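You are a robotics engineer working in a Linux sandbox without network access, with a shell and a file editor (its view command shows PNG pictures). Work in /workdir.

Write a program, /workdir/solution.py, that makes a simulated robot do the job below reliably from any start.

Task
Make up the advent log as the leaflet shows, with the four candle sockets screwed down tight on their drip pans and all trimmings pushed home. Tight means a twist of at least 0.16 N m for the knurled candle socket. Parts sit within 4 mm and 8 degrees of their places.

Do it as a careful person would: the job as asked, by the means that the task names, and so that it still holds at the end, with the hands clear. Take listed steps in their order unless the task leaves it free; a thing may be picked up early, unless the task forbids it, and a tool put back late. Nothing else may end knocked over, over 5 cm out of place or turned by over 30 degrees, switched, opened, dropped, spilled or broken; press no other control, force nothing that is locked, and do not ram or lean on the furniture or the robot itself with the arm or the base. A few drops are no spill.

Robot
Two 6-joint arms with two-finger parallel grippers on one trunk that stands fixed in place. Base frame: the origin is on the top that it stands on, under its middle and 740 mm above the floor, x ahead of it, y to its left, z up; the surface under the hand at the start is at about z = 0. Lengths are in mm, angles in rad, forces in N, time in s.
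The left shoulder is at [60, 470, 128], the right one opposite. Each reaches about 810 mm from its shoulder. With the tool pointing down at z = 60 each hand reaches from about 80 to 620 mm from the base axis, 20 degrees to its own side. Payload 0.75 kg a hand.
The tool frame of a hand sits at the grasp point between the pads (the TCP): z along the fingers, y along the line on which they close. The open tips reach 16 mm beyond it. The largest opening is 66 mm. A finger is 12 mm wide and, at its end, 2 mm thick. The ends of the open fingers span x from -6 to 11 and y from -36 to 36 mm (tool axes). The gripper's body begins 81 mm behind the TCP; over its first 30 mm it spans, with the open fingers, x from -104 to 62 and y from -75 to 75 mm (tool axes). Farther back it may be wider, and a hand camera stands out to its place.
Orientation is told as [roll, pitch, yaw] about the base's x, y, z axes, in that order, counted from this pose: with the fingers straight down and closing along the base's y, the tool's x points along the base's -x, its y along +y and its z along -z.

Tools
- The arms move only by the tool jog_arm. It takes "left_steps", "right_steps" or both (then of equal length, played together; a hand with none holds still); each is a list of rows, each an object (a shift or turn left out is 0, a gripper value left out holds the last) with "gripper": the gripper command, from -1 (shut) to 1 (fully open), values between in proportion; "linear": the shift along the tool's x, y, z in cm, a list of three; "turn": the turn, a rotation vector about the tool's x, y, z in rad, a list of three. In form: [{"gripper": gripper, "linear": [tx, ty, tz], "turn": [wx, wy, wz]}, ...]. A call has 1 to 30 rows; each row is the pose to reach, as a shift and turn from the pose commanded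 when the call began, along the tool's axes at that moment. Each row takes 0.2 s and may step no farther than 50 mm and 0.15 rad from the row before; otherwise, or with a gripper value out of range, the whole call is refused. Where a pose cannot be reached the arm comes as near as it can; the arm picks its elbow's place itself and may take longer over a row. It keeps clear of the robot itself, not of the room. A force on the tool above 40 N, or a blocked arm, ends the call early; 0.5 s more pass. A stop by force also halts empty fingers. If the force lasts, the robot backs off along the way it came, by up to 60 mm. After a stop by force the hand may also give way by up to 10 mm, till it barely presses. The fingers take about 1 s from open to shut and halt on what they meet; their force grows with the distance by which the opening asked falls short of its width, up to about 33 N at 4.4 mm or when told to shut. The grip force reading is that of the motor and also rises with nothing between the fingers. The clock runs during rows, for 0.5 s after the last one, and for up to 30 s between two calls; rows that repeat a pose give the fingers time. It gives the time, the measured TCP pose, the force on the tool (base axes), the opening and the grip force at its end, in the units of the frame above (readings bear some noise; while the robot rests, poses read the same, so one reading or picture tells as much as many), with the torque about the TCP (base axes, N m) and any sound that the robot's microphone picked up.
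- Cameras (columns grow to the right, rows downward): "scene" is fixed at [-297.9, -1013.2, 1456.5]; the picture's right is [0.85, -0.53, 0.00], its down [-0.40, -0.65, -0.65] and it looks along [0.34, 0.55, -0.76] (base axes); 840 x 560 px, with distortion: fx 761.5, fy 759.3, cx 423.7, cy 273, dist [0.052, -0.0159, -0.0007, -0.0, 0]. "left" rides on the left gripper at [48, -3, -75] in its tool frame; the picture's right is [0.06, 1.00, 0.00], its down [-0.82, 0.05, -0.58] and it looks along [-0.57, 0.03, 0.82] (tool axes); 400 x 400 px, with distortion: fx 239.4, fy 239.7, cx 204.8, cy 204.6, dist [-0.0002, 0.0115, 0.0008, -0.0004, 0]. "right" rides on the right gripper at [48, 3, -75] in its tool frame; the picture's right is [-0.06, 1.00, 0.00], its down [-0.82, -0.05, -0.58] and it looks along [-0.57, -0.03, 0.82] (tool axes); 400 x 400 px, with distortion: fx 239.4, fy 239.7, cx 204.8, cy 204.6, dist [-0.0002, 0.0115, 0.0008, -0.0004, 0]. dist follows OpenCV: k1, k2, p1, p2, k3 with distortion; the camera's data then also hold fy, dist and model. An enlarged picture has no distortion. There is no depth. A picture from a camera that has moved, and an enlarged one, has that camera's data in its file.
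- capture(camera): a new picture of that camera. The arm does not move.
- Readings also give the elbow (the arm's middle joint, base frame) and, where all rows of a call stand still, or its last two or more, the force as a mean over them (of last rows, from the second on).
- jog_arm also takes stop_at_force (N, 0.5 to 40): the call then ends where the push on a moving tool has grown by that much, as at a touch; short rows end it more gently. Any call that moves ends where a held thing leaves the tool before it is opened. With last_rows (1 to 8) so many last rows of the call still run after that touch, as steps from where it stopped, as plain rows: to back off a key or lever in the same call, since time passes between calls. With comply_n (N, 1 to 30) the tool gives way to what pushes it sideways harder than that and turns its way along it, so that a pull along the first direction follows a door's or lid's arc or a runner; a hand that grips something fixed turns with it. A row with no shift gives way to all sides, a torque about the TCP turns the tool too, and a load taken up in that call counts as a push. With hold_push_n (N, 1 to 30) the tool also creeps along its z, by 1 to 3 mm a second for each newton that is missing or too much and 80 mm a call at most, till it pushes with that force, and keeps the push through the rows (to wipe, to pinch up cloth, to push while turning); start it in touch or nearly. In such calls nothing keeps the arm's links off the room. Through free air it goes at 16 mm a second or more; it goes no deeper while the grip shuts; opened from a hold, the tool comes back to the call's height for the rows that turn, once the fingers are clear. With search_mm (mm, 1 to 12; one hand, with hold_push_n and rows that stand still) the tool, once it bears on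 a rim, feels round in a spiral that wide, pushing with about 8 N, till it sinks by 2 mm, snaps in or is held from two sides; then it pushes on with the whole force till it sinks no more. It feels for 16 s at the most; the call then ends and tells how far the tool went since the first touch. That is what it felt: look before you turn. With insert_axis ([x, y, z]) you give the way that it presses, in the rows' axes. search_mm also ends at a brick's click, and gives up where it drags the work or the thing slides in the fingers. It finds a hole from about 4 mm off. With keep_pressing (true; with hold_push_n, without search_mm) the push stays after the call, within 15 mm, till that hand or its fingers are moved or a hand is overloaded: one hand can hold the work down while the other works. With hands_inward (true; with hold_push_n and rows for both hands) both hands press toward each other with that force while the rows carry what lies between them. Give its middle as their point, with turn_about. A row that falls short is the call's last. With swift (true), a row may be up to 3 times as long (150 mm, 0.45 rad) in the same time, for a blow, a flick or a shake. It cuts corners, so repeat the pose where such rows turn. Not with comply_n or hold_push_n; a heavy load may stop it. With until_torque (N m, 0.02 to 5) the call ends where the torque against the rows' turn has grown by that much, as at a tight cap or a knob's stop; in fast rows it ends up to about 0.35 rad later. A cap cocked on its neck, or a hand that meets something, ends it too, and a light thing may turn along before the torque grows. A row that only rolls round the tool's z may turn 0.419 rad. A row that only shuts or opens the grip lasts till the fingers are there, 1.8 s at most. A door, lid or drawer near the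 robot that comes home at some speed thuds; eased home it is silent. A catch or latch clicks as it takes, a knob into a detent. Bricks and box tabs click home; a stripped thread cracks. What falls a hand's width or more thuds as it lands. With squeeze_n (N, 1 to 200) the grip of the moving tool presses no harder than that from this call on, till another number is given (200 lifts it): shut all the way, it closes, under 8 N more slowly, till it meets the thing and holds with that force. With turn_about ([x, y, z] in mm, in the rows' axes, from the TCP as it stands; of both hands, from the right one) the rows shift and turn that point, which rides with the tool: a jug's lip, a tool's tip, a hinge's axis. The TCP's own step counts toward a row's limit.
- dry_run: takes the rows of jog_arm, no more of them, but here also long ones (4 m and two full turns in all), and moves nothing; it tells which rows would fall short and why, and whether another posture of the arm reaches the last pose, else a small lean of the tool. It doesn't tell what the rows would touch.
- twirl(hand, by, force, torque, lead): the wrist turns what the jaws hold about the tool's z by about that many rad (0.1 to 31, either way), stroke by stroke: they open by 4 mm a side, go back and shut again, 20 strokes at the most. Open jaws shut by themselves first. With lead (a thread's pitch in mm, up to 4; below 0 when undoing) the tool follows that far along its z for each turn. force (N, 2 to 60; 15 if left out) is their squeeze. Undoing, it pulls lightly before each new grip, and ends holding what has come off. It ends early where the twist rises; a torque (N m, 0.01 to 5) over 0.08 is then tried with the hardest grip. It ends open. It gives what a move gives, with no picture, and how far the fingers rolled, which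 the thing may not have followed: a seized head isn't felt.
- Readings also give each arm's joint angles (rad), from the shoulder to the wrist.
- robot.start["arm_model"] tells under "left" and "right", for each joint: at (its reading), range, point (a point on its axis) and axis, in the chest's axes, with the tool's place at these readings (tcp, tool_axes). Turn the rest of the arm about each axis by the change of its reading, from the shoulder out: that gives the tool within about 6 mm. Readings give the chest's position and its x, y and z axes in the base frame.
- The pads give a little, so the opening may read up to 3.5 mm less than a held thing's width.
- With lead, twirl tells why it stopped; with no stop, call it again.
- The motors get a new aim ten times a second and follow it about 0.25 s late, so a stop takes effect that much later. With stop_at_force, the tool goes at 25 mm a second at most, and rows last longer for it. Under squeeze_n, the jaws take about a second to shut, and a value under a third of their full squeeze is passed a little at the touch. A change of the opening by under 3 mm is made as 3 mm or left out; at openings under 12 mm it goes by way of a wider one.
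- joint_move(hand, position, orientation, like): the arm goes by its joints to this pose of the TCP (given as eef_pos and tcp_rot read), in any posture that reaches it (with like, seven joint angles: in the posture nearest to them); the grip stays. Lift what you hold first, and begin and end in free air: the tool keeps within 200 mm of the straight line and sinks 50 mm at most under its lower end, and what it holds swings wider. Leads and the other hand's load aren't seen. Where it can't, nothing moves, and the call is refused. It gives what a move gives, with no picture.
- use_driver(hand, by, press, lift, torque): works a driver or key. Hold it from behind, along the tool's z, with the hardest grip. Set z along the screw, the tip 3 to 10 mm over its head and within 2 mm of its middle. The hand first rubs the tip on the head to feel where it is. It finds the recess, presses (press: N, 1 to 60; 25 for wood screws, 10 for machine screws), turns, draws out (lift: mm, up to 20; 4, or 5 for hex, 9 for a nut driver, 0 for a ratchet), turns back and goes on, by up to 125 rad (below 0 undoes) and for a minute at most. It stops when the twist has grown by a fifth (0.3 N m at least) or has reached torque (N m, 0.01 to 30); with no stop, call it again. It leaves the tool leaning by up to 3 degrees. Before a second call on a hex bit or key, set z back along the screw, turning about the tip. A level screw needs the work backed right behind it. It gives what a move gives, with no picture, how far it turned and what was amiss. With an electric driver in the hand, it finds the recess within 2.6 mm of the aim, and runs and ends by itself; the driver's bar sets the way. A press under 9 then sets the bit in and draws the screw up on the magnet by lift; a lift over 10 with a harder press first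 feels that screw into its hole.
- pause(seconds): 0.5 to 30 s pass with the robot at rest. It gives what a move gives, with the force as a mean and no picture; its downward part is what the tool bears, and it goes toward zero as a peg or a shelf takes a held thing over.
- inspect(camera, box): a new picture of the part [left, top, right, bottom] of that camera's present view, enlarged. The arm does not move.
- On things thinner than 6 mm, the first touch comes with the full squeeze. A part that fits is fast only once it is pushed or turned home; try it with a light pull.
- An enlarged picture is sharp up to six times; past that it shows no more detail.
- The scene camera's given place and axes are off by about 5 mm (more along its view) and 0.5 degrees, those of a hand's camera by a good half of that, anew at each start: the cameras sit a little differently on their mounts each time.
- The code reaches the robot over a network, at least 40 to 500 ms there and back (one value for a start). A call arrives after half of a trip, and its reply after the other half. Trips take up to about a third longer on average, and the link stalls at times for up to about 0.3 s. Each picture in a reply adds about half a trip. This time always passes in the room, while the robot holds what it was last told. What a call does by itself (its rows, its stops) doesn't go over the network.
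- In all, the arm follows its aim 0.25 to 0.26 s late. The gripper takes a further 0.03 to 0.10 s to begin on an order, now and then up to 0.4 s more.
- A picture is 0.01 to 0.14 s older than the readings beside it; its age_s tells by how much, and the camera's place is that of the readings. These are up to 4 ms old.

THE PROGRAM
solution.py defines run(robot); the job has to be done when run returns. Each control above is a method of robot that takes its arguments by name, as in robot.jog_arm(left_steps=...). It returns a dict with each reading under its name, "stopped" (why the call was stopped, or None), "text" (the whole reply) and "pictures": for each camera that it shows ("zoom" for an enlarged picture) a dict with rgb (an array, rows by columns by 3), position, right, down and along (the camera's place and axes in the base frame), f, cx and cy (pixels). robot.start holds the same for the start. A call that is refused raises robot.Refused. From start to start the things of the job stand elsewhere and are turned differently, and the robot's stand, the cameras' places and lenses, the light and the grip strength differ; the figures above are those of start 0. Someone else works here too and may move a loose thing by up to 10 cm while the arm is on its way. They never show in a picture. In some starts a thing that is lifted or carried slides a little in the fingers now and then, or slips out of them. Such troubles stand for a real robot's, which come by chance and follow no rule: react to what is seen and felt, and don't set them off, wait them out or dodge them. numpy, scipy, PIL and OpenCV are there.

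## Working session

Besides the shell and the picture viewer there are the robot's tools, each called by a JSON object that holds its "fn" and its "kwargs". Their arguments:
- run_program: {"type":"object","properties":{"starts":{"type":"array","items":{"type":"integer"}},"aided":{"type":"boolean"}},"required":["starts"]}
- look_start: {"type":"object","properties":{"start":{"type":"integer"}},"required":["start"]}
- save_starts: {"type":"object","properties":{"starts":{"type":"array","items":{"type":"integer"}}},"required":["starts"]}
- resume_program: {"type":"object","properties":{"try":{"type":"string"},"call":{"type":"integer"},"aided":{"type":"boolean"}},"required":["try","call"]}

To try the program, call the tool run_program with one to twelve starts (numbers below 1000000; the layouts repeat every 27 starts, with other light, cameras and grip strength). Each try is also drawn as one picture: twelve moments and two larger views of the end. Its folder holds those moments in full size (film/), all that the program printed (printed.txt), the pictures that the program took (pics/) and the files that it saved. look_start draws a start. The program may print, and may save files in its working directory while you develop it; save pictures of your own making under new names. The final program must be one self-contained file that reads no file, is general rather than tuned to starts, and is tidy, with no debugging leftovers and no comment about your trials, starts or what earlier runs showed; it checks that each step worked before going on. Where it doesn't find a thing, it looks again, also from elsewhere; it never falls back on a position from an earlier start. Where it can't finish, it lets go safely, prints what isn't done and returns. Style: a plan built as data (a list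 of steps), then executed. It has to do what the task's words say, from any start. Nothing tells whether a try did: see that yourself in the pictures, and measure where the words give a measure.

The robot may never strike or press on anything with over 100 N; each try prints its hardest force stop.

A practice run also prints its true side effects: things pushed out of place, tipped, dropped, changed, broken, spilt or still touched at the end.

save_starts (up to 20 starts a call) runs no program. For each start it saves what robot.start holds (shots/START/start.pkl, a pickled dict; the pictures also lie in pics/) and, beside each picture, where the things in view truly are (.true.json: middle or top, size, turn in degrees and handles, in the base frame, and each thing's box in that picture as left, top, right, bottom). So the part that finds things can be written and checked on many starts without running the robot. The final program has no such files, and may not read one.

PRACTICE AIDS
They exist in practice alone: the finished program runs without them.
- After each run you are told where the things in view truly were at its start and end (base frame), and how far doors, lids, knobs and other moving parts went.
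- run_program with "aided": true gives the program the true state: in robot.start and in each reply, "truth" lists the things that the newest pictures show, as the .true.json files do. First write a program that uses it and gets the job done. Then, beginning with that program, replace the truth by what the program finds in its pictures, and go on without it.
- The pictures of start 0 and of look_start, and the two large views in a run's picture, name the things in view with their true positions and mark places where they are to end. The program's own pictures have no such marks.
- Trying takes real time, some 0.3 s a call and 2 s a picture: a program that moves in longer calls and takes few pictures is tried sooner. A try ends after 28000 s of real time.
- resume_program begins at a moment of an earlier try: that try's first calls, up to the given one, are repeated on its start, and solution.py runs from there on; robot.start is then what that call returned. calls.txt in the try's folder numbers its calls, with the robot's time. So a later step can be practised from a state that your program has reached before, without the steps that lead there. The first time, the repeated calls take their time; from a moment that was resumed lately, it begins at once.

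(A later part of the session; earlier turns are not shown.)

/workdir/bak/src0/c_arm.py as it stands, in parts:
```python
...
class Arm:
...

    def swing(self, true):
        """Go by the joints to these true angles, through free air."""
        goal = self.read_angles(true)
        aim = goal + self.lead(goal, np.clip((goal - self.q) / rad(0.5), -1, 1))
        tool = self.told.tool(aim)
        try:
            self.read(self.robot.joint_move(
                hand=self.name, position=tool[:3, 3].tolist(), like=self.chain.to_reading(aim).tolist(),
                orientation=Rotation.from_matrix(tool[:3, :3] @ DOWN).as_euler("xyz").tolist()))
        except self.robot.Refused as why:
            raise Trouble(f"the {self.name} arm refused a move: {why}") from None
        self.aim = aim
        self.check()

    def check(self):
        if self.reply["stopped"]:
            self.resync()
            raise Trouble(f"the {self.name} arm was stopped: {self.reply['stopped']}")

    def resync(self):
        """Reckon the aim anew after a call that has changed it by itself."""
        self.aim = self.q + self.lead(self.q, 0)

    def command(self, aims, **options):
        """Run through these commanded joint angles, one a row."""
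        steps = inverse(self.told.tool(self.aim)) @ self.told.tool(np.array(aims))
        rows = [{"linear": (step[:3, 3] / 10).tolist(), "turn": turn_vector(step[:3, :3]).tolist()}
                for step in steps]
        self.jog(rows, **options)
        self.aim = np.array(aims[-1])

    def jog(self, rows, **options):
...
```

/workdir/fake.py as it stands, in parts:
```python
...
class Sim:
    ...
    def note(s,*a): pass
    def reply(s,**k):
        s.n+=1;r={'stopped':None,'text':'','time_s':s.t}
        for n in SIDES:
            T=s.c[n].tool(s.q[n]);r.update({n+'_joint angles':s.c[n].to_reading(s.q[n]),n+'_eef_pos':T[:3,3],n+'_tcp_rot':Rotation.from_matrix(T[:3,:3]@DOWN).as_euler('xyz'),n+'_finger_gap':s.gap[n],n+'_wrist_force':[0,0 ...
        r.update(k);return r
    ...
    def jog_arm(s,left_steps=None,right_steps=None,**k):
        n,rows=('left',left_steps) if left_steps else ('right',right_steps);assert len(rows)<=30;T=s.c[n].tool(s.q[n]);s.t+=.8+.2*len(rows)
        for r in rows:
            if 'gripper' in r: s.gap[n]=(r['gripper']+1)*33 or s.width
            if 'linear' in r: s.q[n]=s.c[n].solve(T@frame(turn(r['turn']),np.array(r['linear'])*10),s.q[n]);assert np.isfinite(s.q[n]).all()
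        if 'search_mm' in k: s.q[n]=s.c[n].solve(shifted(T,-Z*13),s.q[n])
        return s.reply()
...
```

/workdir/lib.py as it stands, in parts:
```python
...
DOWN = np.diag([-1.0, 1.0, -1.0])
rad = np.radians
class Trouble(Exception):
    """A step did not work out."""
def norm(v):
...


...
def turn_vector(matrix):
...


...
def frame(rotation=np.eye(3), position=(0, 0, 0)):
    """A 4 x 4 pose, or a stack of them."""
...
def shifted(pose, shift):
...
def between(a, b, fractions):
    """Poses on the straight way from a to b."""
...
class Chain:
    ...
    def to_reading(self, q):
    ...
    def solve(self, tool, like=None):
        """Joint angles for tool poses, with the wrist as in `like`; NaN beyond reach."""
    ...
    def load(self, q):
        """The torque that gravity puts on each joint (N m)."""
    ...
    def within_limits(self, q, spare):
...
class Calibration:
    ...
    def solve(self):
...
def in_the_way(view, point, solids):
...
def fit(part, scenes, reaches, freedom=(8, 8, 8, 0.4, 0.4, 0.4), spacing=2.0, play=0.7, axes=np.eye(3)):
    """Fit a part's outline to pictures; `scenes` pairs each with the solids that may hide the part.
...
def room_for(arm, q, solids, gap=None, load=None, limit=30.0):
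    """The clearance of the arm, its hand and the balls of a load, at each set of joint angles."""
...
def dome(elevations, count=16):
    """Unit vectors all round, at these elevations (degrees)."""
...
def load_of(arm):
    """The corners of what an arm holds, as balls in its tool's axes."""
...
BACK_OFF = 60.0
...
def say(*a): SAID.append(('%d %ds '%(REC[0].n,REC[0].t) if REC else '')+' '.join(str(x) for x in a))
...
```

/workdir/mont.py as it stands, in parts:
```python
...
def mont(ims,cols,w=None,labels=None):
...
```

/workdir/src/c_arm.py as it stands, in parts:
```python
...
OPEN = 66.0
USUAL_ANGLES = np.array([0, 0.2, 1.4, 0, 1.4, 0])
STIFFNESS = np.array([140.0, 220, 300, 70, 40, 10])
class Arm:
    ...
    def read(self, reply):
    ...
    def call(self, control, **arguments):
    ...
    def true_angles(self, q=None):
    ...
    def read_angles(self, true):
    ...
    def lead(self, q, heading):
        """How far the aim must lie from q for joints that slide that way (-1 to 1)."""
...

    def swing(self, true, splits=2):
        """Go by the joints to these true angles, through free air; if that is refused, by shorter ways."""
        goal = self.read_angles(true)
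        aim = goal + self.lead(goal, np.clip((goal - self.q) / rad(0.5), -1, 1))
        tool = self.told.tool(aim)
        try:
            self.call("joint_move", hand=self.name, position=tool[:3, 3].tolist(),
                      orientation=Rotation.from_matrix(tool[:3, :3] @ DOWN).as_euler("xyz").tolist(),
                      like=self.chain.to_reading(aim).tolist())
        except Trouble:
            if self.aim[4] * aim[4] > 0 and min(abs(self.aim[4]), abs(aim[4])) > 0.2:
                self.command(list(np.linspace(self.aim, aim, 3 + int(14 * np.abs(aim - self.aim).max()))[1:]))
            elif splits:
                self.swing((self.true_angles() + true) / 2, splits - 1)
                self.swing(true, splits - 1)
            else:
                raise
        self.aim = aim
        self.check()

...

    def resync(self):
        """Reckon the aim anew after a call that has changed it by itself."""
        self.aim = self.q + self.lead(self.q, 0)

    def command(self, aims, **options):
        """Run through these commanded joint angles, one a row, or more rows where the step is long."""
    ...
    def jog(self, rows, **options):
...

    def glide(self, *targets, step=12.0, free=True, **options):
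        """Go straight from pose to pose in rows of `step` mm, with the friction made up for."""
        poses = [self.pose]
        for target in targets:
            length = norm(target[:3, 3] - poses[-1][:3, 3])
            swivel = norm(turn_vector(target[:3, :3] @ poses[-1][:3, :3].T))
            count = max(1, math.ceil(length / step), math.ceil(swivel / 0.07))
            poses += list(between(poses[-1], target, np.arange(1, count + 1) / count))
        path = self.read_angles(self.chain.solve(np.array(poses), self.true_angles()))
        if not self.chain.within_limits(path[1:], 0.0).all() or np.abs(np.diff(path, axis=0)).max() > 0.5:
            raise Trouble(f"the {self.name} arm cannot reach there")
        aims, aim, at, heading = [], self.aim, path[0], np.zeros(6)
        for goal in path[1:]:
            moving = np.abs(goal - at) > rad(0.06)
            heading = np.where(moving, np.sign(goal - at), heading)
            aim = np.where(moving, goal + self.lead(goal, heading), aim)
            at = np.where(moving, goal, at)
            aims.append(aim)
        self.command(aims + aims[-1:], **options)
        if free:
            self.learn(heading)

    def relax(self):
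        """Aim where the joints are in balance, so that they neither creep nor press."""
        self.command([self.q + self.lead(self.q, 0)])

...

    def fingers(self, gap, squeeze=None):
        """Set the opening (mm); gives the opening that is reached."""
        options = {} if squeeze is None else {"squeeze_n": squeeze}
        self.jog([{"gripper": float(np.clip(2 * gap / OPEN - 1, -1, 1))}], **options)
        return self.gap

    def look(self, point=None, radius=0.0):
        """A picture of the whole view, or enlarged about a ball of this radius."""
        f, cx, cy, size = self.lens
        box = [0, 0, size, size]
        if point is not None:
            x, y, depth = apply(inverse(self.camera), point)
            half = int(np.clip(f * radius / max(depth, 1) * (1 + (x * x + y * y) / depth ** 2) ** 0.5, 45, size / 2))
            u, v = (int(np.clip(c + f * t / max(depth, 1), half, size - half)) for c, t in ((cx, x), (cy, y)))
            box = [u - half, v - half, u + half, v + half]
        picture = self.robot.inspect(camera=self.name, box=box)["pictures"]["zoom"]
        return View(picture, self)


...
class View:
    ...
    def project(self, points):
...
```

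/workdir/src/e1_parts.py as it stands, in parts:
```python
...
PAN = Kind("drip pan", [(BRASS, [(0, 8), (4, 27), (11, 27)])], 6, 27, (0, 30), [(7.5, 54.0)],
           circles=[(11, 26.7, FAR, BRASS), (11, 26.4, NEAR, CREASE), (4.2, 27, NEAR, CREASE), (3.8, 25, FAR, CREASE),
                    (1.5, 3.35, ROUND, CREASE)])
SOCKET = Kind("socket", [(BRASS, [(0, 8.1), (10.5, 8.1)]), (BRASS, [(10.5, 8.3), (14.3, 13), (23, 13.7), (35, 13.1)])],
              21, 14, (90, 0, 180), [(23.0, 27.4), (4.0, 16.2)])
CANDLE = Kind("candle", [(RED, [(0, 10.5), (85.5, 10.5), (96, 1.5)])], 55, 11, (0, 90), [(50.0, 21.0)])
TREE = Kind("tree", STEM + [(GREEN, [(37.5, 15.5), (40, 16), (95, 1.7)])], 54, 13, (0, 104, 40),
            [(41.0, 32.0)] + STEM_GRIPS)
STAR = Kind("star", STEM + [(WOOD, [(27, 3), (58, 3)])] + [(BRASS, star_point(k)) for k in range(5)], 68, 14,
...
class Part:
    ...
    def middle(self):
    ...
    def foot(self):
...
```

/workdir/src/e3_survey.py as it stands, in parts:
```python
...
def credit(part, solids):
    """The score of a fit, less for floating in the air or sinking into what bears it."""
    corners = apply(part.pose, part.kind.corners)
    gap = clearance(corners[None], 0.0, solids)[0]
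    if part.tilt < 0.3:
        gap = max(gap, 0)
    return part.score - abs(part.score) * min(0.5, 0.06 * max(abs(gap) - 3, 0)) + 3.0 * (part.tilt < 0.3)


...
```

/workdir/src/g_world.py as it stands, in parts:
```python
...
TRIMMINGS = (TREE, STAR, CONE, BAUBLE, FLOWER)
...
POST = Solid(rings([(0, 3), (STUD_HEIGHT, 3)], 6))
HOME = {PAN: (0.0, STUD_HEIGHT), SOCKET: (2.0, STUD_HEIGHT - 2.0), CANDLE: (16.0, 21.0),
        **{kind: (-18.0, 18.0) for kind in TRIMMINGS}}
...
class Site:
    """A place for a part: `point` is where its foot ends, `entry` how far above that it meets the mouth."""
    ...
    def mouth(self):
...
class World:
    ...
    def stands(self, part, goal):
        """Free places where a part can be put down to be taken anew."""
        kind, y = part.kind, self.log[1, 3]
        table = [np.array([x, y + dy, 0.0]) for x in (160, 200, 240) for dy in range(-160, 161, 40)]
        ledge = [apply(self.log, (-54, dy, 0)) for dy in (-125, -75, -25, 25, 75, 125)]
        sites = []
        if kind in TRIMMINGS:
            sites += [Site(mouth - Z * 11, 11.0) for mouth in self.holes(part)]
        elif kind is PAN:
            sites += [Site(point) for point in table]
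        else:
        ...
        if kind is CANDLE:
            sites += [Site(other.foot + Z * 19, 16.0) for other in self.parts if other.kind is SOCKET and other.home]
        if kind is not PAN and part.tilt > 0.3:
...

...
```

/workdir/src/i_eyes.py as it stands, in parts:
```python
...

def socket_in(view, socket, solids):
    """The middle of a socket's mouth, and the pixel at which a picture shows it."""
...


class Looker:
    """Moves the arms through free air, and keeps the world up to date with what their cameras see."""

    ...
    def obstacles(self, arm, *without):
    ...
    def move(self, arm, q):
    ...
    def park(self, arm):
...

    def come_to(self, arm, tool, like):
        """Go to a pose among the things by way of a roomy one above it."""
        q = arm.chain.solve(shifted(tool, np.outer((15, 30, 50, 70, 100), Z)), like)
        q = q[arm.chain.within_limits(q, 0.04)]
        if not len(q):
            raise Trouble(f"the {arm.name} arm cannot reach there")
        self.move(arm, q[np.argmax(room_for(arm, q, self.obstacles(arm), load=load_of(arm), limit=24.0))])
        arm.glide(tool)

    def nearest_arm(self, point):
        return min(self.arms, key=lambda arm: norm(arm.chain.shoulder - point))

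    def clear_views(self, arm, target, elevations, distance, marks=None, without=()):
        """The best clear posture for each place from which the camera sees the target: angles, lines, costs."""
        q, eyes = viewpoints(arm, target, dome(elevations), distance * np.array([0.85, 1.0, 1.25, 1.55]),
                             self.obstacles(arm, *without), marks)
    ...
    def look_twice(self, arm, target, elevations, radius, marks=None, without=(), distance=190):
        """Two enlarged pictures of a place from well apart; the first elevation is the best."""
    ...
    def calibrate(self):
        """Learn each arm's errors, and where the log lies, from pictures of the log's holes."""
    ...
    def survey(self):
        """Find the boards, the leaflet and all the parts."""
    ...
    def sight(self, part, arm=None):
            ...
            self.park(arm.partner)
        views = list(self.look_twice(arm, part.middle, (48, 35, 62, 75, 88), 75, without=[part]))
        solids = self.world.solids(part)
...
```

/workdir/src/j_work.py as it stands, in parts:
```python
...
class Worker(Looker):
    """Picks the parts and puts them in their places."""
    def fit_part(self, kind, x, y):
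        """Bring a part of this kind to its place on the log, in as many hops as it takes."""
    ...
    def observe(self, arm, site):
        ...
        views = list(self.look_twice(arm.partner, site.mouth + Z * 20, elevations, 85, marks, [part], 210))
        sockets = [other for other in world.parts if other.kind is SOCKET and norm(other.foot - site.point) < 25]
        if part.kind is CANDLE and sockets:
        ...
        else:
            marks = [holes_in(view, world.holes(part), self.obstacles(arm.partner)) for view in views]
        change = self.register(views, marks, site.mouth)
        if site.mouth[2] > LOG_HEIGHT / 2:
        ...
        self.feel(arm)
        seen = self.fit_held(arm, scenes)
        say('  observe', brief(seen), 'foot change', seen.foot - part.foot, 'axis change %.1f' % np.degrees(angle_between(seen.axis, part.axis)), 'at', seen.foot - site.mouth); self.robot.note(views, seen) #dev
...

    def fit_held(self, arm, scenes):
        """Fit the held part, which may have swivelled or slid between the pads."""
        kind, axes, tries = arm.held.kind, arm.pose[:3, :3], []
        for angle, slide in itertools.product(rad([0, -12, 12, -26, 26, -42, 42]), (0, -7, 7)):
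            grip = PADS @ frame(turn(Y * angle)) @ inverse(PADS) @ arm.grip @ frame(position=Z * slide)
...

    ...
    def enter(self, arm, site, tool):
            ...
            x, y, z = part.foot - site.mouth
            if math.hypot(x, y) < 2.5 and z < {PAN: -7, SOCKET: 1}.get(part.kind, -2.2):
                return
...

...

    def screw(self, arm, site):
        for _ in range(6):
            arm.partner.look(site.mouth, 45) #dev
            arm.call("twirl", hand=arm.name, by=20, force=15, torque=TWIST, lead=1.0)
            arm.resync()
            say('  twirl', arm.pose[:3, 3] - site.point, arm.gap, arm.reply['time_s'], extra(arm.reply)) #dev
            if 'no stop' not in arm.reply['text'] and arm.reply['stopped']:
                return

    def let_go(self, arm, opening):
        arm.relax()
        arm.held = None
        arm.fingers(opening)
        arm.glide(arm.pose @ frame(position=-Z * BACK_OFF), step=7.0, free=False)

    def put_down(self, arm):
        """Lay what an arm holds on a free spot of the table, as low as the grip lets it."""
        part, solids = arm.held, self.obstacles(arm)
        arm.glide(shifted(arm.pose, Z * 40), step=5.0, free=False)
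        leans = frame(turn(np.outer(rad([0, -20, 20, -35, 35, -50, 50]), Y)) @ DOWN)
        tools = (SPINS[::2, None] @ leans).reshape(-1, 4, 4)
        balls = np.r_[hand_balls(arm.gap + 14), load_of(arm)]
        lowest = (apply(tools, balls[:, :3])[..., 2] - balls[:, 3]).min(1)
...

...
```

```bash
cd /workdir; cp -r src bak/src1; cat > ed.py <<'E'
def sub(f,a,b):
    f='/workdir/src/'+f;s=open(f).read();assert s.count(a)==1,(f,a,s.count(a));open(f,'w').write(s.replace(a,b))
def swap(f,a,b,new):
    "replace from marker a up to (not including) marker b"
    f='/workdir/src/'+f;s=open(f).read();assert s.count(a)==1,(f,a,s.count(a));i=s.index(a);j=s.index(b,i+1) if b else len(s);open(f,'w').write(s[:i]+new+s[j:])
E
python3 - <<'E'
from ed import *
swap('c_arm.py','    def swing(','    def resync(','''    def swing(self, true):
        """Go by the joints to these true angles, through free air.

        Where that is refused, or an arm at full stretch reads its own friction as a force, go on row by row.
        """
        goal = self.read_angles(true)
        aim = goal + self.lead(goal, np.clip((goal - self.q) / rad(0.5), -1, 1))
        tool = self.told.tool(aim)
        try:
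            self.call("joint_move", hand=self.name, position=tool[:3, 3].tolist(),
                      orientation=Rotation.from_matrix(tool[:3, :3] @ DOWN).as_euler("xyz").tolist(),
                      like=self.chain.to_reading(aim).tolist())
        except Trouble:
            pass
        else:
            self.aim = aim
            if not (self.q[2] < STRETCHED and "force" in (self.reply["stopped"] or "")):
                return self.check()
            self.resync()
        self.command(list(np.linspace(self.aim, aim, 3 + int(14 * np.abs(aim - self.aim).max()))[1:]))

    def check(self):
        """Make sure that the last move went as it was told."""
        stopped = self.reply["stopped"]
        if stopped and "left the tool" in stopped:
            self.held = None
        if stopped or np.abs(self.q - self.aim).max() > rad(12):
            self.resync()
            raise Trouble(f"the {self.name} arm {stopped or 'did not follow'}")

''')
sub('c_arm.py','USUAL_ANGLES =','STRETCHED = 0.7\nUSUAL_ANGLES =')
sub('c_arm.py','USUAL_ANGLES = np','FULL_SQUEEZE = 200\nUSUAL_ANGLES = np')
swap('c_arm.py','    def glide(','        aims, aim, at, heading','''    def path(self, *targets, step=12.0):
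        """Joint readings along the straight ways from pose to pose, or None if the arm cannot follow them."""
        poses = [self.pose]
        for target in targets:
            length = norm(target[:3, 3] - poses[-1][:3, 3])
            swivel = norm(turn_vector(target[:3, :3] @ poses[-1][:3, :3].T))
            count = max(1, math.ceil(length / step), math.ceil(swivel / 0.07))
            poses += list(between(poses[-1], target, np.arange(1, count + 1) / count))
        path = [self.true_angles()]
        for pose in poses[1:]:
            path.append(self.chain.solve(pose, path[-1]))
        path = self.read_angles(np.array(path))
        if self.chain.within_limits(path[1:], 0.0).all() and np.abs(np.diff(path, axis=0)).max() < 0.6:
            return path
        return None

    def glide(self, *targets, step=12.0, free=True, **options):
        """Go straight from pose to pose in rows of `step` mm, with the friction made up for."""
        path = self.path(*targets, step=step)
        if path is None:
            raise Trouble(f"the {self.name} arm cannot reach there")
''')
sub('c_arm.py','    def relax(self):','''    def withdraw(self, *shifts):
        """Move off by the first of these shifts that the arm can make."""
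        for shift in shifts:
            if self.path(shifted(self.pose, shift), step=6.0) is not None:
                return self.glide(shifted(self.pose, shift), step=6.0, free=False)

    def roll_to(self, angle, step=0.4):
        """Turn the wrist alone; gives the twist (N m) that it meets at the end."""
        turns = np.linspace(0, angle - self.aim[5], 2 + int(abs(angle - self.aim[5]) / step))[1:]
        self.aim = np.r_[self.aim[:5], angle]
        self.jog([{"turn": [0, 0, float(by)]} for by in (*turns, turns[-1])])
        self.check()
        return -self.torque @ self.told.tool(self.q)[:3, 2]

    def relax(self):''')
swap('c_arm.py','    def fingers(','    def look(','''    def fingers(self, gap, squeeze=FULL_SQUEEZE):
        """Set the opening (mm); gives the opening that is reached."""
        self.jog([{"gripper": float(np.clip(2 * gap / OPEN - 1, -1, 1))}], squeeze_n=squeeze)
        return self.gap

''')
sub('e1_parts.py','[(0, 10.5), (85.5, 10.5), (96, 1.5)])], 55, 11, (0, 90), [(50.0, 21.0)])','[(0, 10.5), (91.5, 10.5), (102, 1.5)])], 58, 11, (0, 90), [(56.0, 21.0)])')
sub('e1_parts.py','[(37.5, 15.5), (40, 16), (95, 1.7)]','[(36, 15.5), (38.5, 16), (93.5, 1.7)]')
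sub('e1_parts.py','[(41.0, 32.0)]','[(40.0, 32.0)]')
sub('g_world.py','CANDLE: (16.0, 21.0)','CANDLE: (17.0, 20.0)')
sub('g_world.py','Site(other.foot + Z * 19, 16.0)','Site(other.foot + Z * 19, 16.0)')
sub('e3_survey.py','''        gap = max(gap, 0)
''','''        gap = max(gap, min(gap + 18, 0))
''')
swap('i_eyes.py','def socket_in(','class Looker:','''def pan_in(view, pan, solids):
    """The middle of a pan, and the pixel at which a picture shows it."""
    scenes, axes = [(view, in_the_way(view, pan.middle, solids))], view.pose[:3, :3]
    tries = [fit(Part(PAN, shifted(pan.pose, axes @ shift)), scenes, (7, 5, 3, 2, 1.5, 1.2),
                 (8, 8, 1, 1e-3, 1e-3, 1e-3), 1.5, 0.05, axes) for shift in np.r_[[np.zeros(3)], 7 * dome([0], 4)]]
    seen = max(tries, key=lambda part: part.score)
    say('   pan q %.2f' % seen.quality, seen.foot - pan.foot); REC[0].note([view], seen) #dev
    count = int(seen.quality > 0.22)
    return pan.middle[None][:count], view.project(seen.middle[None])[:count]


''')
swap('i_eyes.py','    def come_to(','    def nearest_arm(','''    def come_to(self, arm, tool, like):
        """Go to a pose among the things by way of a roomy one above it."""
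        q = [like]
        for height in range(0, 101, 10):
            above = arm.chain.solve(shifted(tool, Z * height), q[-1])
            if not arm.chain.within_limits(above, 0.04) or (height and np.abs(above - q[-1]).max() > 0.3):
                break
            q.append(above)
        if len(q) < 2:
            raise Trouble(f"the {arm.name} arm cannot reach there")
        q = np.array(q[min(2, len(q) - 1):])
        self.move(arm, q[np.argmax(room_for(arm, q, self.obstacles(arm), load=load_of(arm), limit=24.0))])
        arm.glide(tool)

''')
sub('i_eyes.py','''        views = list(self.look_twice(arm, part.middle, (48, 35, 62, 75, 88), 75, without=[part]))''',
'''        elevations = (48, 35, 62, 75, 88) if part.middle[2] > 40 else (60, 35, 48, 75, 88)
        views = list(self.look_twice(arm, part.middle, elevations, 75, without=[part]))''')
swap('j_work.py','        sockets = [other for','        else:\n            marks = [holes_in','''        pans = [other for other in world.parts if other.kind is PAN and norm(other.foot - site.point) < 25]
        if part.kind is CANDLE and pans:
            marks = [pan_in(view, pans[0], self.obstacles(arm.partner, pans[0])) for view in views]
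''')
sub('j_work.py','''        kind, axes, tries = arm.held.kind, arm.pose[:3, :3], []
        for angle, slide in itertools.product(rad([0, -12, 12, -26, 26, -42, 42]), (0, -7, 7)):''','''        kind, axes, tries = arm.held.kind, arm.pose[:3, :3], []
        for angle, slide in itertools.product(rad([0, -12, 12, -26, 26, -42, 42]), slides):''')
sub('j_work.py','def fit_held(self, arm, scenes):','def fit_held(self, arm, scenes, slides):')
sub('j_work.py','seen = self.fit_held(arm, scenes)','seen = self.fit_held(arm, scenes, (0,) if part.kind is CANDLE and part.foot[2] < site.mouth[2] else (0, -7, 7))')
sub('j_work.py','''            if math.hypot(x, y) < 2.5 and z < {PAN: -7, SOCKET: 1}.get(part.kind, -2.2):''','''            if math.hypot(x, y) < (6 if part.kind in TRIMMINGS else 3) and z < {PAN: -7, SOCKET: -3}.get(part.kind, -5):''')
sub('j_work.py','''        arm.glide(arm.pose @ frame(position=-Z * BACK_OFF), step=7.0, free=False)''','''        back = -arm.pose[:3, 2] * BACK_OFF
        arm.withdraw(back, (back + Z * BACK_OFF) / 2, Z * BACK_OFF, back / 2, Z * BACK_OFF / 2)''')
sub('j_work.py','''        arm.glide(shifted(arm.pose, Z * 40), step=5.0, free=False)
''','''        arm.withdraw(Z * 40, Z * 20)
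''')
swap('j_work.py','    def screw(','    def let_go(','''    def screw(self, arm, site):
        arm.relax()
        self.robot.tag = 'place socket'; arm.partner.look(site.mouth, 45); pq = arm.partner.true_angles() #dev
        self.park(arm.partner)
        low, high = arm.chain.low[5] + 0.3, arm.chain.high[5] - 0.3
        def st(*a): say('  screw', *a, 'lag %.2f' % np.degrees(arm.aim[5] - arm.q[5]), arm.pose[:3, 3] - site.point, 'gap', arm.gap, 'F', arm.force, [(t['name'][-4:], t['centre'], t['yaw']) for t in self.robot.truth if norm(t['centre'] - site.point) < 35], 'crack' * ('crack' in arm.reply['text'])) #dev
        arm.fingers(0, 8); st('from %.2f' % arm.aim[5])
        for stroke in range(9):
            for k in (1, 2, 3):
                twist = arm.roll_to(arm.aim[5] + (high - arm.aim[5]) / (4 - k)); st(stroke, k, 'T %.3f' % twist)
                if twist > 0.13: break
            if twist > 0.13: break
            arm.fingers(37); twist = arm.roll_to(low); arm.fingers(0, 8); st('back T %.3f' % twist)
        for squeeze in (8, 12, 16, 22, 200)[:5 if site.point[1] > 20 else 3]:
            arm.fingers(37); arm.roll_to(0.0); arm.fingers(0, squeeze)
            for a in (0.02, 0.05, 0.1, 0.25, 0.6):
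                try: twist = arm.roll_to(a, 0.03)
                except Trouble as e: say(e)
                st('sq', squeeze, a, 'T %.3f' % twist)
        self.move(arm.partner, pq)

''')
E
cat > y5.py <<'E'
def dev(robot):
    w=Worker(robot);w.calibrate();w.survey();w.is_home0=w.is_home;w.is_home=lambda p,g:(w.is_home0(p,g),True)[1]
    for job in [(PAN,6.7,50),(SOCKET,6.7,50),(PAN,6.7,-50),(SOCKET,6.7,-50),(CANDLE,6.7,50)]:
        say('JOB',job[0].name,*job[1:])
        try: w.fit_part(*job)
        except Trouble as e:
            say('FAILED',e);break
E
python3 build.py y5.py; sed -i "s/n+'_ft_torque':\[0,0,0\]/n+'_ft_torque':[0,0,.3]/" fake.py; sed -i "s/s.n=0$/s.n=0;s.truth=[]/" fake.py; python3 fake.py 0 5 2>&1 | tail -5
```

```text
views 18 22 166.7345448956256
5 calls 1659 t 3201 cpu 70 {'TROUBLE the right arm did not follow': 7, 'FAILED socket it would not go in place': 4, 'TROUBLE the left arm did not follow': 4}
```

```bash
cd /workdir; sed -i "s/if 'linear' in r: s.q\[n\]=s.c\[n\].solve(T@frame(turn(r\['turn'\]),np.array(r\['linear'\])\*10)/if 'turn' in r: s.q[n]=s.c[n].solve(T@frame(turn(r['turn']),np.array(r.get('linear',[0,0,0]))*10)/" fake.py; python3 fake.py 0 5 7 2>&1 | tail -5
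```

```text
5 calls 1375 t 2636 cpu 31 {}
7 calls 1706 t 3133 cpu 56 {'TROUBLE no way to take the drip pan': 8, 'FAILED drip pan it would not go in place': 2, 'TROUBLE no candle to be seen': 4, 'FAILED candle it would not go in place': 1}
```

{"fn": "run_program", "kwargs": {"starts": [2,5,9,13], "aided": true}}

```text
start 2: the program ran to its end; ended at 513 s after 276 calls; force stops 0; side effects: none; picture: runs/019_start2/film.png
truly, at the start (base frame, mm): brass drip pan middle [262.0, 289.0, 24.0], turned -90.0 degrees; red advent candle middle [262.0, 413.0, 56.0], turned -90.0 degrees; brass drip pan middle [240.0, 98.0, 6.0], turned 128.0 degrees; red advent candle middle [330.0, 413.0, 56.0], turned -90.0 degrees; brass drip pan middle [552.0, 298.0, 6.0], turned 148.0 degrees; red advent candle middle [398.0, 413.0, 56.0], turned -90.0 degrees; brass drip pan middle [227.0, 199.0, 6.0], turned 65.0 degrees; red advent candle middle [466.0, 413.0, 56.0], turned -90.0 degrees; mini fir tree middle [456.0, -354.0, 54.0], turned -89.0 degrees; mini fir tree middle [387.0, -274.0, 54.0], turned -89.0 degrees; gold star pick middle [486.0, -192.0, 7.0], turned -29.0 degrees; pine cone pick middle [319.0, -275.0, 40.0], turned -89.0 degrees; pine cone pick middle [388.0, -354.0, 40.0], turned -89.0 degrees; pink bauble pick middle [202.0, -303.0, 11.0], turned -160.0 degrees; pink bauble pick middle [320.0, -355.0, 35.0], turned -89.0 degrees; poinsettia pick middle [591.0, -335.0, 25.0], turned 48.0 degrees
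truly, at the end (base frame, mm): brass drip pan middle [262.0, 289.0, 24.0], turned -90.0 degrees; red advent candle middle [262.0, 413.0, 56.0], turned -90.0 degrees; brass drip pan middle [366.0, 69.0, 42.0], turned 142.0 degrees; red advent candle middle [330.0, 413.0, 56.0], turned -90.0 degrees; brass drip pan middle [552.0, 298.0, 6.0], turned 148.0 degrees; red advent candle middle [398.0, 413.0, 56.0], turned -90.0 degrees; brass drip pan middle [227.0, 199.0, 6.0], turned 65.0 degrees; red advent candle middle [466.0, 413.0, 56.0], turned -90.0 degrees; mini fir tree middle [456.0, -354.0, 54.0], turned -89.0 degrees; mini fir tree middle [387.0, -274.0, 54.0], turned -89.0 degrees; gold star pick middle [486.0, -192.0, 7.0], turned -29.0 degrees; pine cone pick middle [319.0, -275.0, 40.0], turned -89.0 degrees; pine cone pick middle [388.0, -354.0, 40.0], turned -89.0 degrees; pink bauble pick middle [202.0, -303.0, 11.0], turned -160.0 degrees; pink bauble pick middle [320.0, -355.0, 35.0], turned -89.0 degrees; poinsettia pick middle [591.0, -335.0, 25.0], turned 48.0 degrees
real 531 s, cpu 47

start 5: the program ran to its end; ended at 425 s after 268 calls; force stops 0; side effects: none; picture: runs/019_start5/film.png
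truly, at the start (base frame, mm): brass drip pan middle [262.0, 289.0, 24.0], turned -90.0 degrees; red advent candle middle [262.0, 413.0, 56.0], turned -90.0 degrees; brass drip pan middle [253.0, 43.0, 6.0], turned 180.0 degrees; red advent candle middle [330.0, 413.0, 56.0], turned -90.0 degrees; brass drip pan middle [212.0, 209.0, 6.0], turned 64.0 degrees; red advent candle middle [398.0, 413.0, 56.0], turned -90.0 degrees; brass drip pan middle [374.0, 272.0, 24.0], turned 79.0 degrees; red advent candle middle [466.0, 413.0, 56.0], turned -90.0 degrees; mini fir tree middle [490.0, -126.0, 14.0], turned -168.0 degrees; mini fir tree middle [385.0, -211.0, 14.0], turned 65.0 degrees; gold star pick middle [521.0, -241.0, 7.0], turned -158.0 degrees; pine cone pick middle [636.0, -296.0, 34.0], turned -24.0 degrees; pine cone pick middle [398.0, -355.0, 40.0], turned -90.0 degrees; pink bauble pick middle [195.0, -101.0, 11.0], turned 150.0 degrees; pink bauble pick middle [330.0, -355.0, 35.0], turned -90.0 degrees; poinsettia pick middle [197.0, -322.0, 25.0], turned 77.0 degrees
truly, at the end (base frame, mm): brass drip pan middle [262.0, 289.0, 24.0], turned -90.0 degrees; red advent candle middle [262.0, 413.0, 56.0], turned -90.0 degrees; brass drip pan middle [367.0, 60.0, 42.0], turned 162.0 degrees; red advent candle middle [330.0, 413.0, 56.0], turned -90.0 degrees; brass drip pan middle [212.0, 209.0, 6.0], turned 64.0 degrees; red advent candle middle [398.0, 413.0, 56.0], turned -90.0 degrees; brass drip pan middle [374.0, 272.0, 24.0], turned 78.0 degrees; mini fir tree middle [501.0, -122.0, 14.0], turned -171.0 degrees; mini fir tree middle [385.0, -213.0, 14.0], turned 67.0 degrees; gold star pick middle [521.0, -241.0, 7.0], turned -158.0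 degrees; pine cone pick middle [636.0, -296.0, 34.0], turned -24.0 degrees; pine cone pick middle [398.0, -355.0, 40.0], turned -90.0 degrees; pink bauble pick middle [195.0, -101.0, 11.0], turned 150.0 degrees; pink bauble pick middle [330.0, -355.0, 35.0], turned -90.0 degrees; poinsettia pick middle [197.0, -322.0, 25.0], turned 77.0 degrees; knurled candle socket middle [569.0, 397.0, 14.0], turned -150.0 degrees
real 472 s, cpu 54

start 9: the program ran to its end; ended at 477 s after 298 calls; force stops 0; side effects: none; picture: runs/019_start9/film.png
truly, at the start (base frame, mm): brass drip pan middle [262.0, 289.0, 24.0], turned -90.0 degrees; red advent candle middle [262.0, 413.0, 56.0], turned -90.0 degrees; brass drip pan middle [364.0, 267.0, 24.0], turned -146.0 degrees; red advent candle middle [330.0, 413.0, 56.0], turned -90.0 degrees; brass drip pan middle [561.0, 347.0, 6.0], turned 14.0 degrees; red advent candle middle [398.0, 413.0, 56.0], turned -90.0 degrees; brass drip pan middle [470.0, 261.0, 24.0], turned 56.0 degrees; red advent candle middle [466.0, 413.0, 56.0], turned -90.0 degrees; mini fir tree middle [479.0, -203.0, 14.0], turned -54.0 degrees; mini fir tree middle [398.0, -275.0, 54.0], turned -90.0 degrees; gold star pick middle [625.0, -338.0, 7.0], turned 41.0 degrees; pine cone pick middle [330.0, -275.0, 40.0], turned -90.0 degrees; pine cone pick middle [604.0, -255.0, 34.0], turned 94.0 degrees; pink bauble pick middle [230.0, -135.0, 11.0], turned -125.0 degrees; pink bauble pick middle [330.0, -355.0, 35.0], turned -90.0 degrees; poinsettia pick middle [212.0, -366.0, 25.0], turned 159.0 degrees
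truly, at the end (base frame, mm): brass drip pan middle [262.0, 289.0, 24.0], turned -90.0 degrees; red advent candle middle [262.0, 413.0, 56.0], turned -90.0 degrees; brass drip pan middle [363.0, 75.0, 42.0], turned -164.0 degrees; red advent candle middle [330.0, 413.0, 56.0], turned -90.0 degrees; brass drip pan middle [561.0, 347.0, 6.0], turned 14.0 degrees; red advent candle middle [398.0, 413.0, 56.0], turned -90.0 degrees; brass drip pan middle [470.0, 261.0, 24.0], turned 56.0 degrees; red advent candle middle [466.0, 413.0, 56.0], turned -90.0 degrees; mini fir tree middle [479.0, -203.0, 14.0], turned -54.0 degrees; mini fir tree middle [398.0, -275.0, 54.0], turned -90.0 degrees; gold star pick middle [625.0, -338.0, 7.0], turned 41.0 degrees; pine cone pick middle [330.0, -275.0, 40.0], turned -90.0 degrees; pine cone pick middle [604.0, -255.0, 34.0], turned 94.0 degrees; pink bauble pick middle [230.0, -135.0, 11.0], turned -125.0 degrees; pink bauble pick middle [330.0, -355.0, 35.0], turned -90.0 degrees; poinsettia pick middle [212.0, -366.0, 25.0], turned 159.0 degrees
real 524 s, cpu 51

start 13: the program ran to its end; ended at 509 s after 282 calls; force stops 0; side effects: none; picture: runs/019_start13/film.png
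truly, at the start (base frame, mm): brass drip pan middle [252.0, 284.0, 24.0], turned -88.0 degrees; red advent candle middle [248.0, 408.0, 56.0], turned -88.0 degrees; brass drip pan middle [351.0, 274.0, 24.0], turned 40.0 degrees; red advent candle middle [316.0, 410.0, 56.0], turned -88.0 degrees; brass drip pan middle [206.0, 169.0, 6.0], turned -37.0 degrees; red advent candle middle [384.0, 412.0, 56.0], turned -88.0 degrees; brass drip pan middle [455.0, 290.0, 24.0], turned -88.0 degrees; red advent candle middle [452.0, 414.0, 56.0], turned -88.0 degrees; mini fir tree middle [445.0, -338.0, 54.0], turned -89.0 degrees; mini fir tree middle [376.0, -259.0, 54.0], turned -89.0 degrees; gold star pick middle [444.0, -258.0, 52.0], turned -89.0 degrees; pine cone pick middle [308.0, -260.0, 40.0], turned -89.0 degrees; pine cone pick middle [544.0, -378.0, 34.0], turned -87.0 degrees; pink bauble pick middle [251.0, -200.0, 11.0], turned 142.0 degrees; pink bauble pick middle [584.0, -297.0, 11.0], turned 128.0 degrees; poinsettia pick middle [241.0, -340.0, 31.0], turned -89.0 degrees
truly, at the end (base frame, mm): red advent candle middle [248.0, 408.0, 56.0], turned -88.0 degrees; brass drip pan middle [351.0, 274.0, 24.0], turned 40.0 degrees; red advent candle middle [316.0, 410.0, 56.0], turned -88.0 degrees; brass drip pan middle [391.0, 51.0, 42.0], turned -27.0 degrees; red advent candle middle [384.0, 412.0, 56.0], turned -88.0 degrees; brass drip pan middle [455.0, 290.0, 24.0], turned -88.0 degrees; red advent candle middle [452.0, 414.0, 56.0], turned -88.0 degrees; mini fir tree middle [445.0, -338.0, 54.0], turned -89.0 degrees; mini fir tree middle [376.0, -259.0, 54.0], turned -89.0 degrees; gold star pick middle [444.0, -258.0, 52.0], turned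 -89.0 degrees; pine cone pick middle [308.0, -260.0, 40.0], turned -89.0 degrees; pine cone pick middle [544.0, -378.0, 34.0], turned -87.0 degrees; pink bauble pick middle [251.0, -200.0, 11.0], turned 142.0 degrees; pink bauble pick middle [584.0, -297.0, 11.0], turned 128.0 degrees; poinsettia pick middle [241.0, -340.0, 31.0], turned -89.0 degrees; knurled candle socket middle [540.0, 427.0, 14.0], turned -15.0 degrees
real 550 s, cpu 48
```

```bash
cd /workdir; for s in 5; do grep "screw\|TROUBLE\|FAILED\|home?" runs/019_start$s/log.txt | sed "s/(' pan', //" | cut -c1-150 | head -50; done; for s in 2 9 13; do echo == $s; grep "screw\|TROUBLE\|FAILED" runs/019_start$s/log.txt | sed "s/(' pan', //" | cut -c1-150 | head -7; done
```

```text
138 216s  home? [ 0.8  0.6 -0.7] tilt 0.0
205 320s   screw from 0.10 lag -0.03 [-1.7  1.4 27. ] gap 26.7 F [ 1.  -1.6 -1.7] [[384.0, 61.0, 42.0], 158.0)] 
206 321s   screw 0 1 T 0.002 lag 0.20 [ 0.   2.6 28. ] gap 26.7 F [-4.   6.2 -6.5] [[384.0, 61.0, 42.0], 158.0)] 
207 323s   screw 0 2 T 0.076 lag 0.38 [ 0.5  1.8 28.5] gap 26.7 F [ 0.8  0.3 -4. ] [[383.0, 62.0, 42.0], 158.0)] 
208 324s   screw 0 3 T 0.013 lag 0.48 [-0.1  0.3 28.9] gap 26.7 F [-0.9  0.3 -4.3] [[383.0, 62.0, 42.0], 158.0)] 
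211 331s   screw back T -0.083 lag -0.16 [-1.7  1.1 28.2] gap 27.6 F [ 5.  -7.1  3.3] [[383.0, 62.0, 42.0], 158.0)] 
212 333s   screw 1 1 T 0.069 lag 0.42 [-0.2  1.2 28.3] gap 26.9 F [-1.8  2.1  0.4] [[383.0, 62.0, 42.0], 158.0)] 
213 334s   screw 1 2 T 0.011 lag 0.31 [-1.8  0.5 28.3] gap 26.9 F [ 5.  -6.2  0.3] [[383.0, 62.0, 42.0], 158.0)] 
214 336s   screw 1 3 T 0.046 lag 0.54 [-2.3  1.5 28. ] gap 26.9 F [ 3.3 -4.7  0.2] [[383.0, 62.0, 42.0], 158.0)] 
217 343s   screw back T -0.022 lag -0.17 [-1.6  1.5 28.5] gap 27.6 F [-2.1  2.9 -0.2] [[383.0, 62.0, 42.0], 158.0)] 
218 345s   screw 2 1 T 0.003 lag 0.31 [-1.3  1.2 28.5] gap 26.9 F [-0.6  2.   0.4] [[383.0, 62.0, 42.0], 158.0)] 
219 347s   screw 2 2 T 0.053 lag 0.23 [-2.   0.9 28.7] gap 26.9 F [ 0.7 -1.5 -0.5] [[383.0, 62.0, 42.0], 158.0)] 
220 349s   screw 2 3 T 0.057 lag 0.18 [-2.2  1.5 28.7] gap 26.9 F [-0.4 -0.5 -0.4] [[383.0, 62.0, 42.0], 158.0)] 
223 355s   screw back T -0.026 lag -0.02 [-1.8  1.1 29.2] gap 27.6 F [ 4.4 -5.1  0.2] [[383.0, 62.0, 42.0], 158.0)] 
224 357s   screw 3 1 T 0.002 lag 0.26 [-1.9  1.2 28.8] gap 27.6 F [ 6.7 -7.3  3.3] [[383.0, 62.0, 42.0], 158.0)] 
225 359s   screw 3 2 T 0.065 lag 0.50 [-1.8  1.2 28.8] gap 27.6 F [-0.4  0.5 -0.6] [[383.0, 62.0, 42.0], 158.0)] 
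226 360s   screw 3 3 T 0.055 lag 0.45 [-1.6  1.1 28.8] gap 26.9 F [-0.7  1.6  0.5] [[383.0, 62.0, 42.0], 158.0)] 
229 367s   screw back T 0.027 lag -0.14 [-1.9  1.2 28.5] gap 27.6 F [-1.1  1.3 -0.7] [[383.0, 62.0, 42.0], 158.0)] 
230 369s   screw 4 1 T 0.094 lag 0.56 [-7.9  0.1 28.4] gap 24.8 F [-6.9  4.5  0.7] [[385.0, 61.0, 41.0], 158.0)] 
231 371s   screw 4 2 T 0.036 lag -0.07 [ 8.2 11.3 28.5] gap 20.0 F [4.1 3.7 0.4] [[389.0, 58.0, 41.0], 157.0)] 
232 373s  TROUBLE the left arm stopped in row 4 (left hand): the held thing left the tool; the commanded pose is now the measured one
246 392s  TROUBLE the left arm finds no place to look from
268 425s FAILED it would not go in place
== 2
202 367s   screw from 0.03 lag -0.04 [-1.1 -0.2 30. ] gap 26.6 F [-4.9  6.8 -3.6] [[384.0, 61.0, 42.0], 139.0)] 
203 369s   screw 0 1 T -0.005 lag 0.37 [-0.8 -0.7 30.4] gap 26.6 F [-4.   4.9 -2.7] [[384.0, 61.0, 42.0], 139.0)] 
204 371s   screw 0 2 T 0.068 lag 0.13 [-0.  -0.9 29.9] gap 27.0 F [ 4.4 -4.6 -3. ] [[384.0, 60.0, 42.0], 139.0)] 
205 372s   screw 0 3 T 0.045 lag 0.26 [-0.1 -1.4 30. ] gap 26.6 F [ 1.4 -2.1 -1.3] [[384.0, 60.0, 42.0], 139.0)] 
208 380s   screw back T -0.010 lag -0.01 [-0.5 -1.7 29.9] gap 27.7 F [-2.4  2.3  0.6] [[384.0, 60.0, 42.0], 139.0)] 
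209 382s   screw 1 1 T -0.030 lag -0.11 [-0.8 -1.2 30.9] gap 27.4 F [-7.6  6.8 -0.7] [[384.0, 60.0, 42.0], 139.0)] 
210 384s   screw 1 2 T 0.020 lag 0.16 [-0.8 -1.5 30.4] gap 26.6 F [ 3.5 -3.5  1.9] [[384.0, 60.0, 42.0], 139.0)] 
== 9
221 345s   screw from 0.10 lag 0.01 [-0.4 -0.3 30.1] gap 27.5 F [ 4.3 -5.6 -1. ] [[384.0, 61.0, 42.0], -167.0)] 
222 346s   screw 0 1 T 0.022 lag 0.16 [-0.9 -0.3 29.7] gap 27.5 F [-0.4 -1.2 -2.2] [[384.0, 61.0, 42.0], -167.0)] 
223 347s   screw 0 2 T 0.035 lag 0.18 [-1.  -0.  29.8] gap 27.5 F [-3.2  4.5 -2.1] [[384.0, 61.0, 42.0], -167.0)] 
224 349s   screw 0 3 T 0.038 lag 0.21 [-1.1  0.3 29.8] gap 27.5 F [-3.3  5.6 -2.1] [[384.0, 61.0, 42.0], -167.0)] 
227 355s   screw back T -0.012 lag 0.06 [-0.  -1.  29.9] gap 26.8 F [ 0.1 -0.2 -0.3] [[384.0, 61.0, 42.0], -167.0)] 
228 357s   screw 1 1 T 0.057 lag 0.29 [-1.8  0.3 29.9] gap 26.8 F [-6.3  8.5 -0.4] [[384.0, 61.0, 42.0], -167.0)] 
229 358s   screw 1 2 T 0.054 lag 0.45 [-0.3  1.3 29.9] gap 26.8 F [-4.6  5.9  0.8] [[383.0, 61.0, 42.0], -167.0)] 
== 13
210 374s   screw from 0.01 lag 0.01 [ 1.7 -2.5 31.2] gap 27.0 F [ 0.6 -0.3  0.6] [[384.0, 59.0, 42.0], -26.0)] 
211 376s   screw 0 1 T 0.010 lag 0.24 [ 0.2 -3.  30.8] gap 27.0 F [ 3.8 -6.3  2.8] [[384.0, 59.0, 42.0], -26.0)] 
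212 378s   screw 0 2 T 0.030 lag 0.68 [-0.5 -1.5 30.5] gap 27.0 F [-0.2 -0.8  4.5] [[385.0, 59.0, 42.0], -26.0)] 
213 379s   screw 0 3 T 0.073 lag 0.30 [ 0.  -0.5 30.5] gap 27.0 F [-1.5  0.9  1.4] [[385.0, 59.0, 42.0], -26.0)] 
216 386s   screw back T -0.021 lag -0.07 [ 1.7 -3.3 31.6] gap 27.7 F [-4.2  6.  -0.5] [[385.0, 59.0, 42.0], -26.0)] 
217 388s   screw 1 1 T 0.070 lag 0.55 [-2.1 -1.8 30.8] gap 26.6 F [-3.6  3.3  0.8] [[386.0, 58.0, 42.0], -26.0)] 
218 390s   screw 1 2 T 0.028 lag 0.21 [ 2.9 -0.  30.7] gap 27.0 F [ 3.1 -1.5  0. ] [[386.0, 58.0, 42.0], -26.0)] 
```

```bash
cd /workdir; for s in 2 9 13; do echo == $s; grep "screw\|TROUBLE" runs/019_start$s/log.txt | sed "s/ F \[.*(' pan',//;s/screw//" | cut -d' ' -f1,3- | cut -c1-90 | grep -v back | tail -9; done; python3 - <<'E'
import pickle,cv2
from mont import mont
start,log=pickle.load(open('runs/019_start5/rec.pkl','rb'))
I=[(n,r['pictures']['left']['rgb'][...,::-1]) for name,k,r,t,n in log if n in(205,208,211,214,220,226,229,230,231,232) and 'left' in r['pictures']]
cv2.imwrite('v/a.png',mont([i[150:400,75:325] for n,i in I],5,280,[str(n) for n,i in I]))
E
```

```text
== 2
216    2 2 T 0.093 lag 0.33 [-0.7 -0.9 29.5] gap 26.6 [384.0, 60.0, 42.0], 139.0)] 
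217    2 3 T 0.043 lag 0.27 [-0.5 -1.2 29.6] gap 26.6 [384.0, 60.0, 42.0], 139.0)] 
221    3 1 T 0.016 lag 0.37 [ 0.1 -1.2 30.1] gap 27.7 [384.0, 60.0, 42.0], 139.0)] 
222    3 2 T 0.085 lag 0.34 [-1.  -1.7 30. ] gap 27.0 [384.0, 60.0, 42.0], 139.0)] 
223    3 3 T 0.061 lag 0.17 [-1.  -1.3 30.1] gap 26.6 [384.0, 60.0, 42.0], 139.0)] 
227    4 1 T 0.051 lag 0.14 [-1.1 -1.2 30.2] gap 27.7 [384.0, 60.0, 42.0], 139.0)] 
228    4 2 T 0.053 lag 0.12 [ 3.2  3.9 30.2] gap 25.6 [386.0, 58.0, 41.0], 138.0)] 
229  TROUBLE the left arm stopped in row 6 (left hand): the held thing left the tool; the 
244  TROUBLE the left arm finds no place to look from
== 9
240    3 1 T 0.022 lag 0.20 [-1.7  0.3 29.9] gap 26.8 [383.0, 61.0, 42.0], -167.0)] 
241    3 2 T 0.072 lag 0.34 [-0.3  1.1 29.8] gap 26.8 [383.0, 61.0, 42.0], -167.0)] 
242    3 3 T 0.047 lag 0.50 [ 0.1  0.2 29.9] gap 26.8 [383.0, 61.0, 42.0], -167.0)] 
246    4 1 T 0.064 lag 0.44 [-1.8  0.3 30.6] gap 27.5 [383.0, 61.0, 42.0], -167.0)] 
247    4 2 T 0.048 lag 0.37 [-1.1  0.8 30.6] gap 27.0 [383.0, 61.0, 42.0], -167.0)] 
248    4 3 T 0.032 lag 0.43 [ 2.9 -0.3 31.9] gap 24.0 [378.0, 65.0, 42.0], -166.0)] 
252    5 1 T 0.127 lag 0.64 [ 3.8 -0.  32.6] gap 24.8 [374.0, 60.0, 42.0], -165.0)] 
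253  TROUBLE the left arm stopped in row 4 (left hand): the held thing left the tool; the 
261  TROUBLE the left arm finds no place to look from
== 13
223    2 1 T 0.038 lag 0.45 [ 0.9 -1.8 31.8] gap 27.4 [386.0, 59.0, 42.0], -26.0)] 
224    2 2 T 0.028 lag 0.42 [ 2.1 -0.9 31.9] gap 27.4 [386.0, 59.0, 42.0], -26.0)] 
225    2 3 T 0.041 lag 0.42 [ 2.2 -2.  32. ] gap 27.4 [386.0, 59.0, 42.0], -26.0)] 
229    3 1 T 0.052 lag 0.37 [ 1.  -1.7 32.9] gap 27.4 [386.0, 59.0, 42.0], -26.0)] 
230    3 2 T 0.066 lag 0.10 [ 2.1 -1.1 32.8] gap 27.4 [386.0, 59.0, 42.0], -26.0)] 
231    3 3 T 0.039 lag 0.58 [ 2.9 -1.7 32.7] gap 27.0 [386.0, 59.0, 42.0], -26.0)] 
235    4 1 T 0.109 lag 0.58 [-2.4 -2.4 32.2] gap 25.5 [388.0, 57.0, 42.0], -27.0)] 
236  TROUBLE the left arm stopped in row 6 (left hand): the held thing left the tool; the 
250  TROUBLE the left arm finds no place to look fromTraceback (most recent call last):
  File "<stdin>", line 5, in <module>
  File "/workdir/mont.py", line 4, in mont
    H=max(i.shape[0] for i in ims);W=max(i.shape[1] for i in ims)
ValueError: max() iterable argument is empty
```

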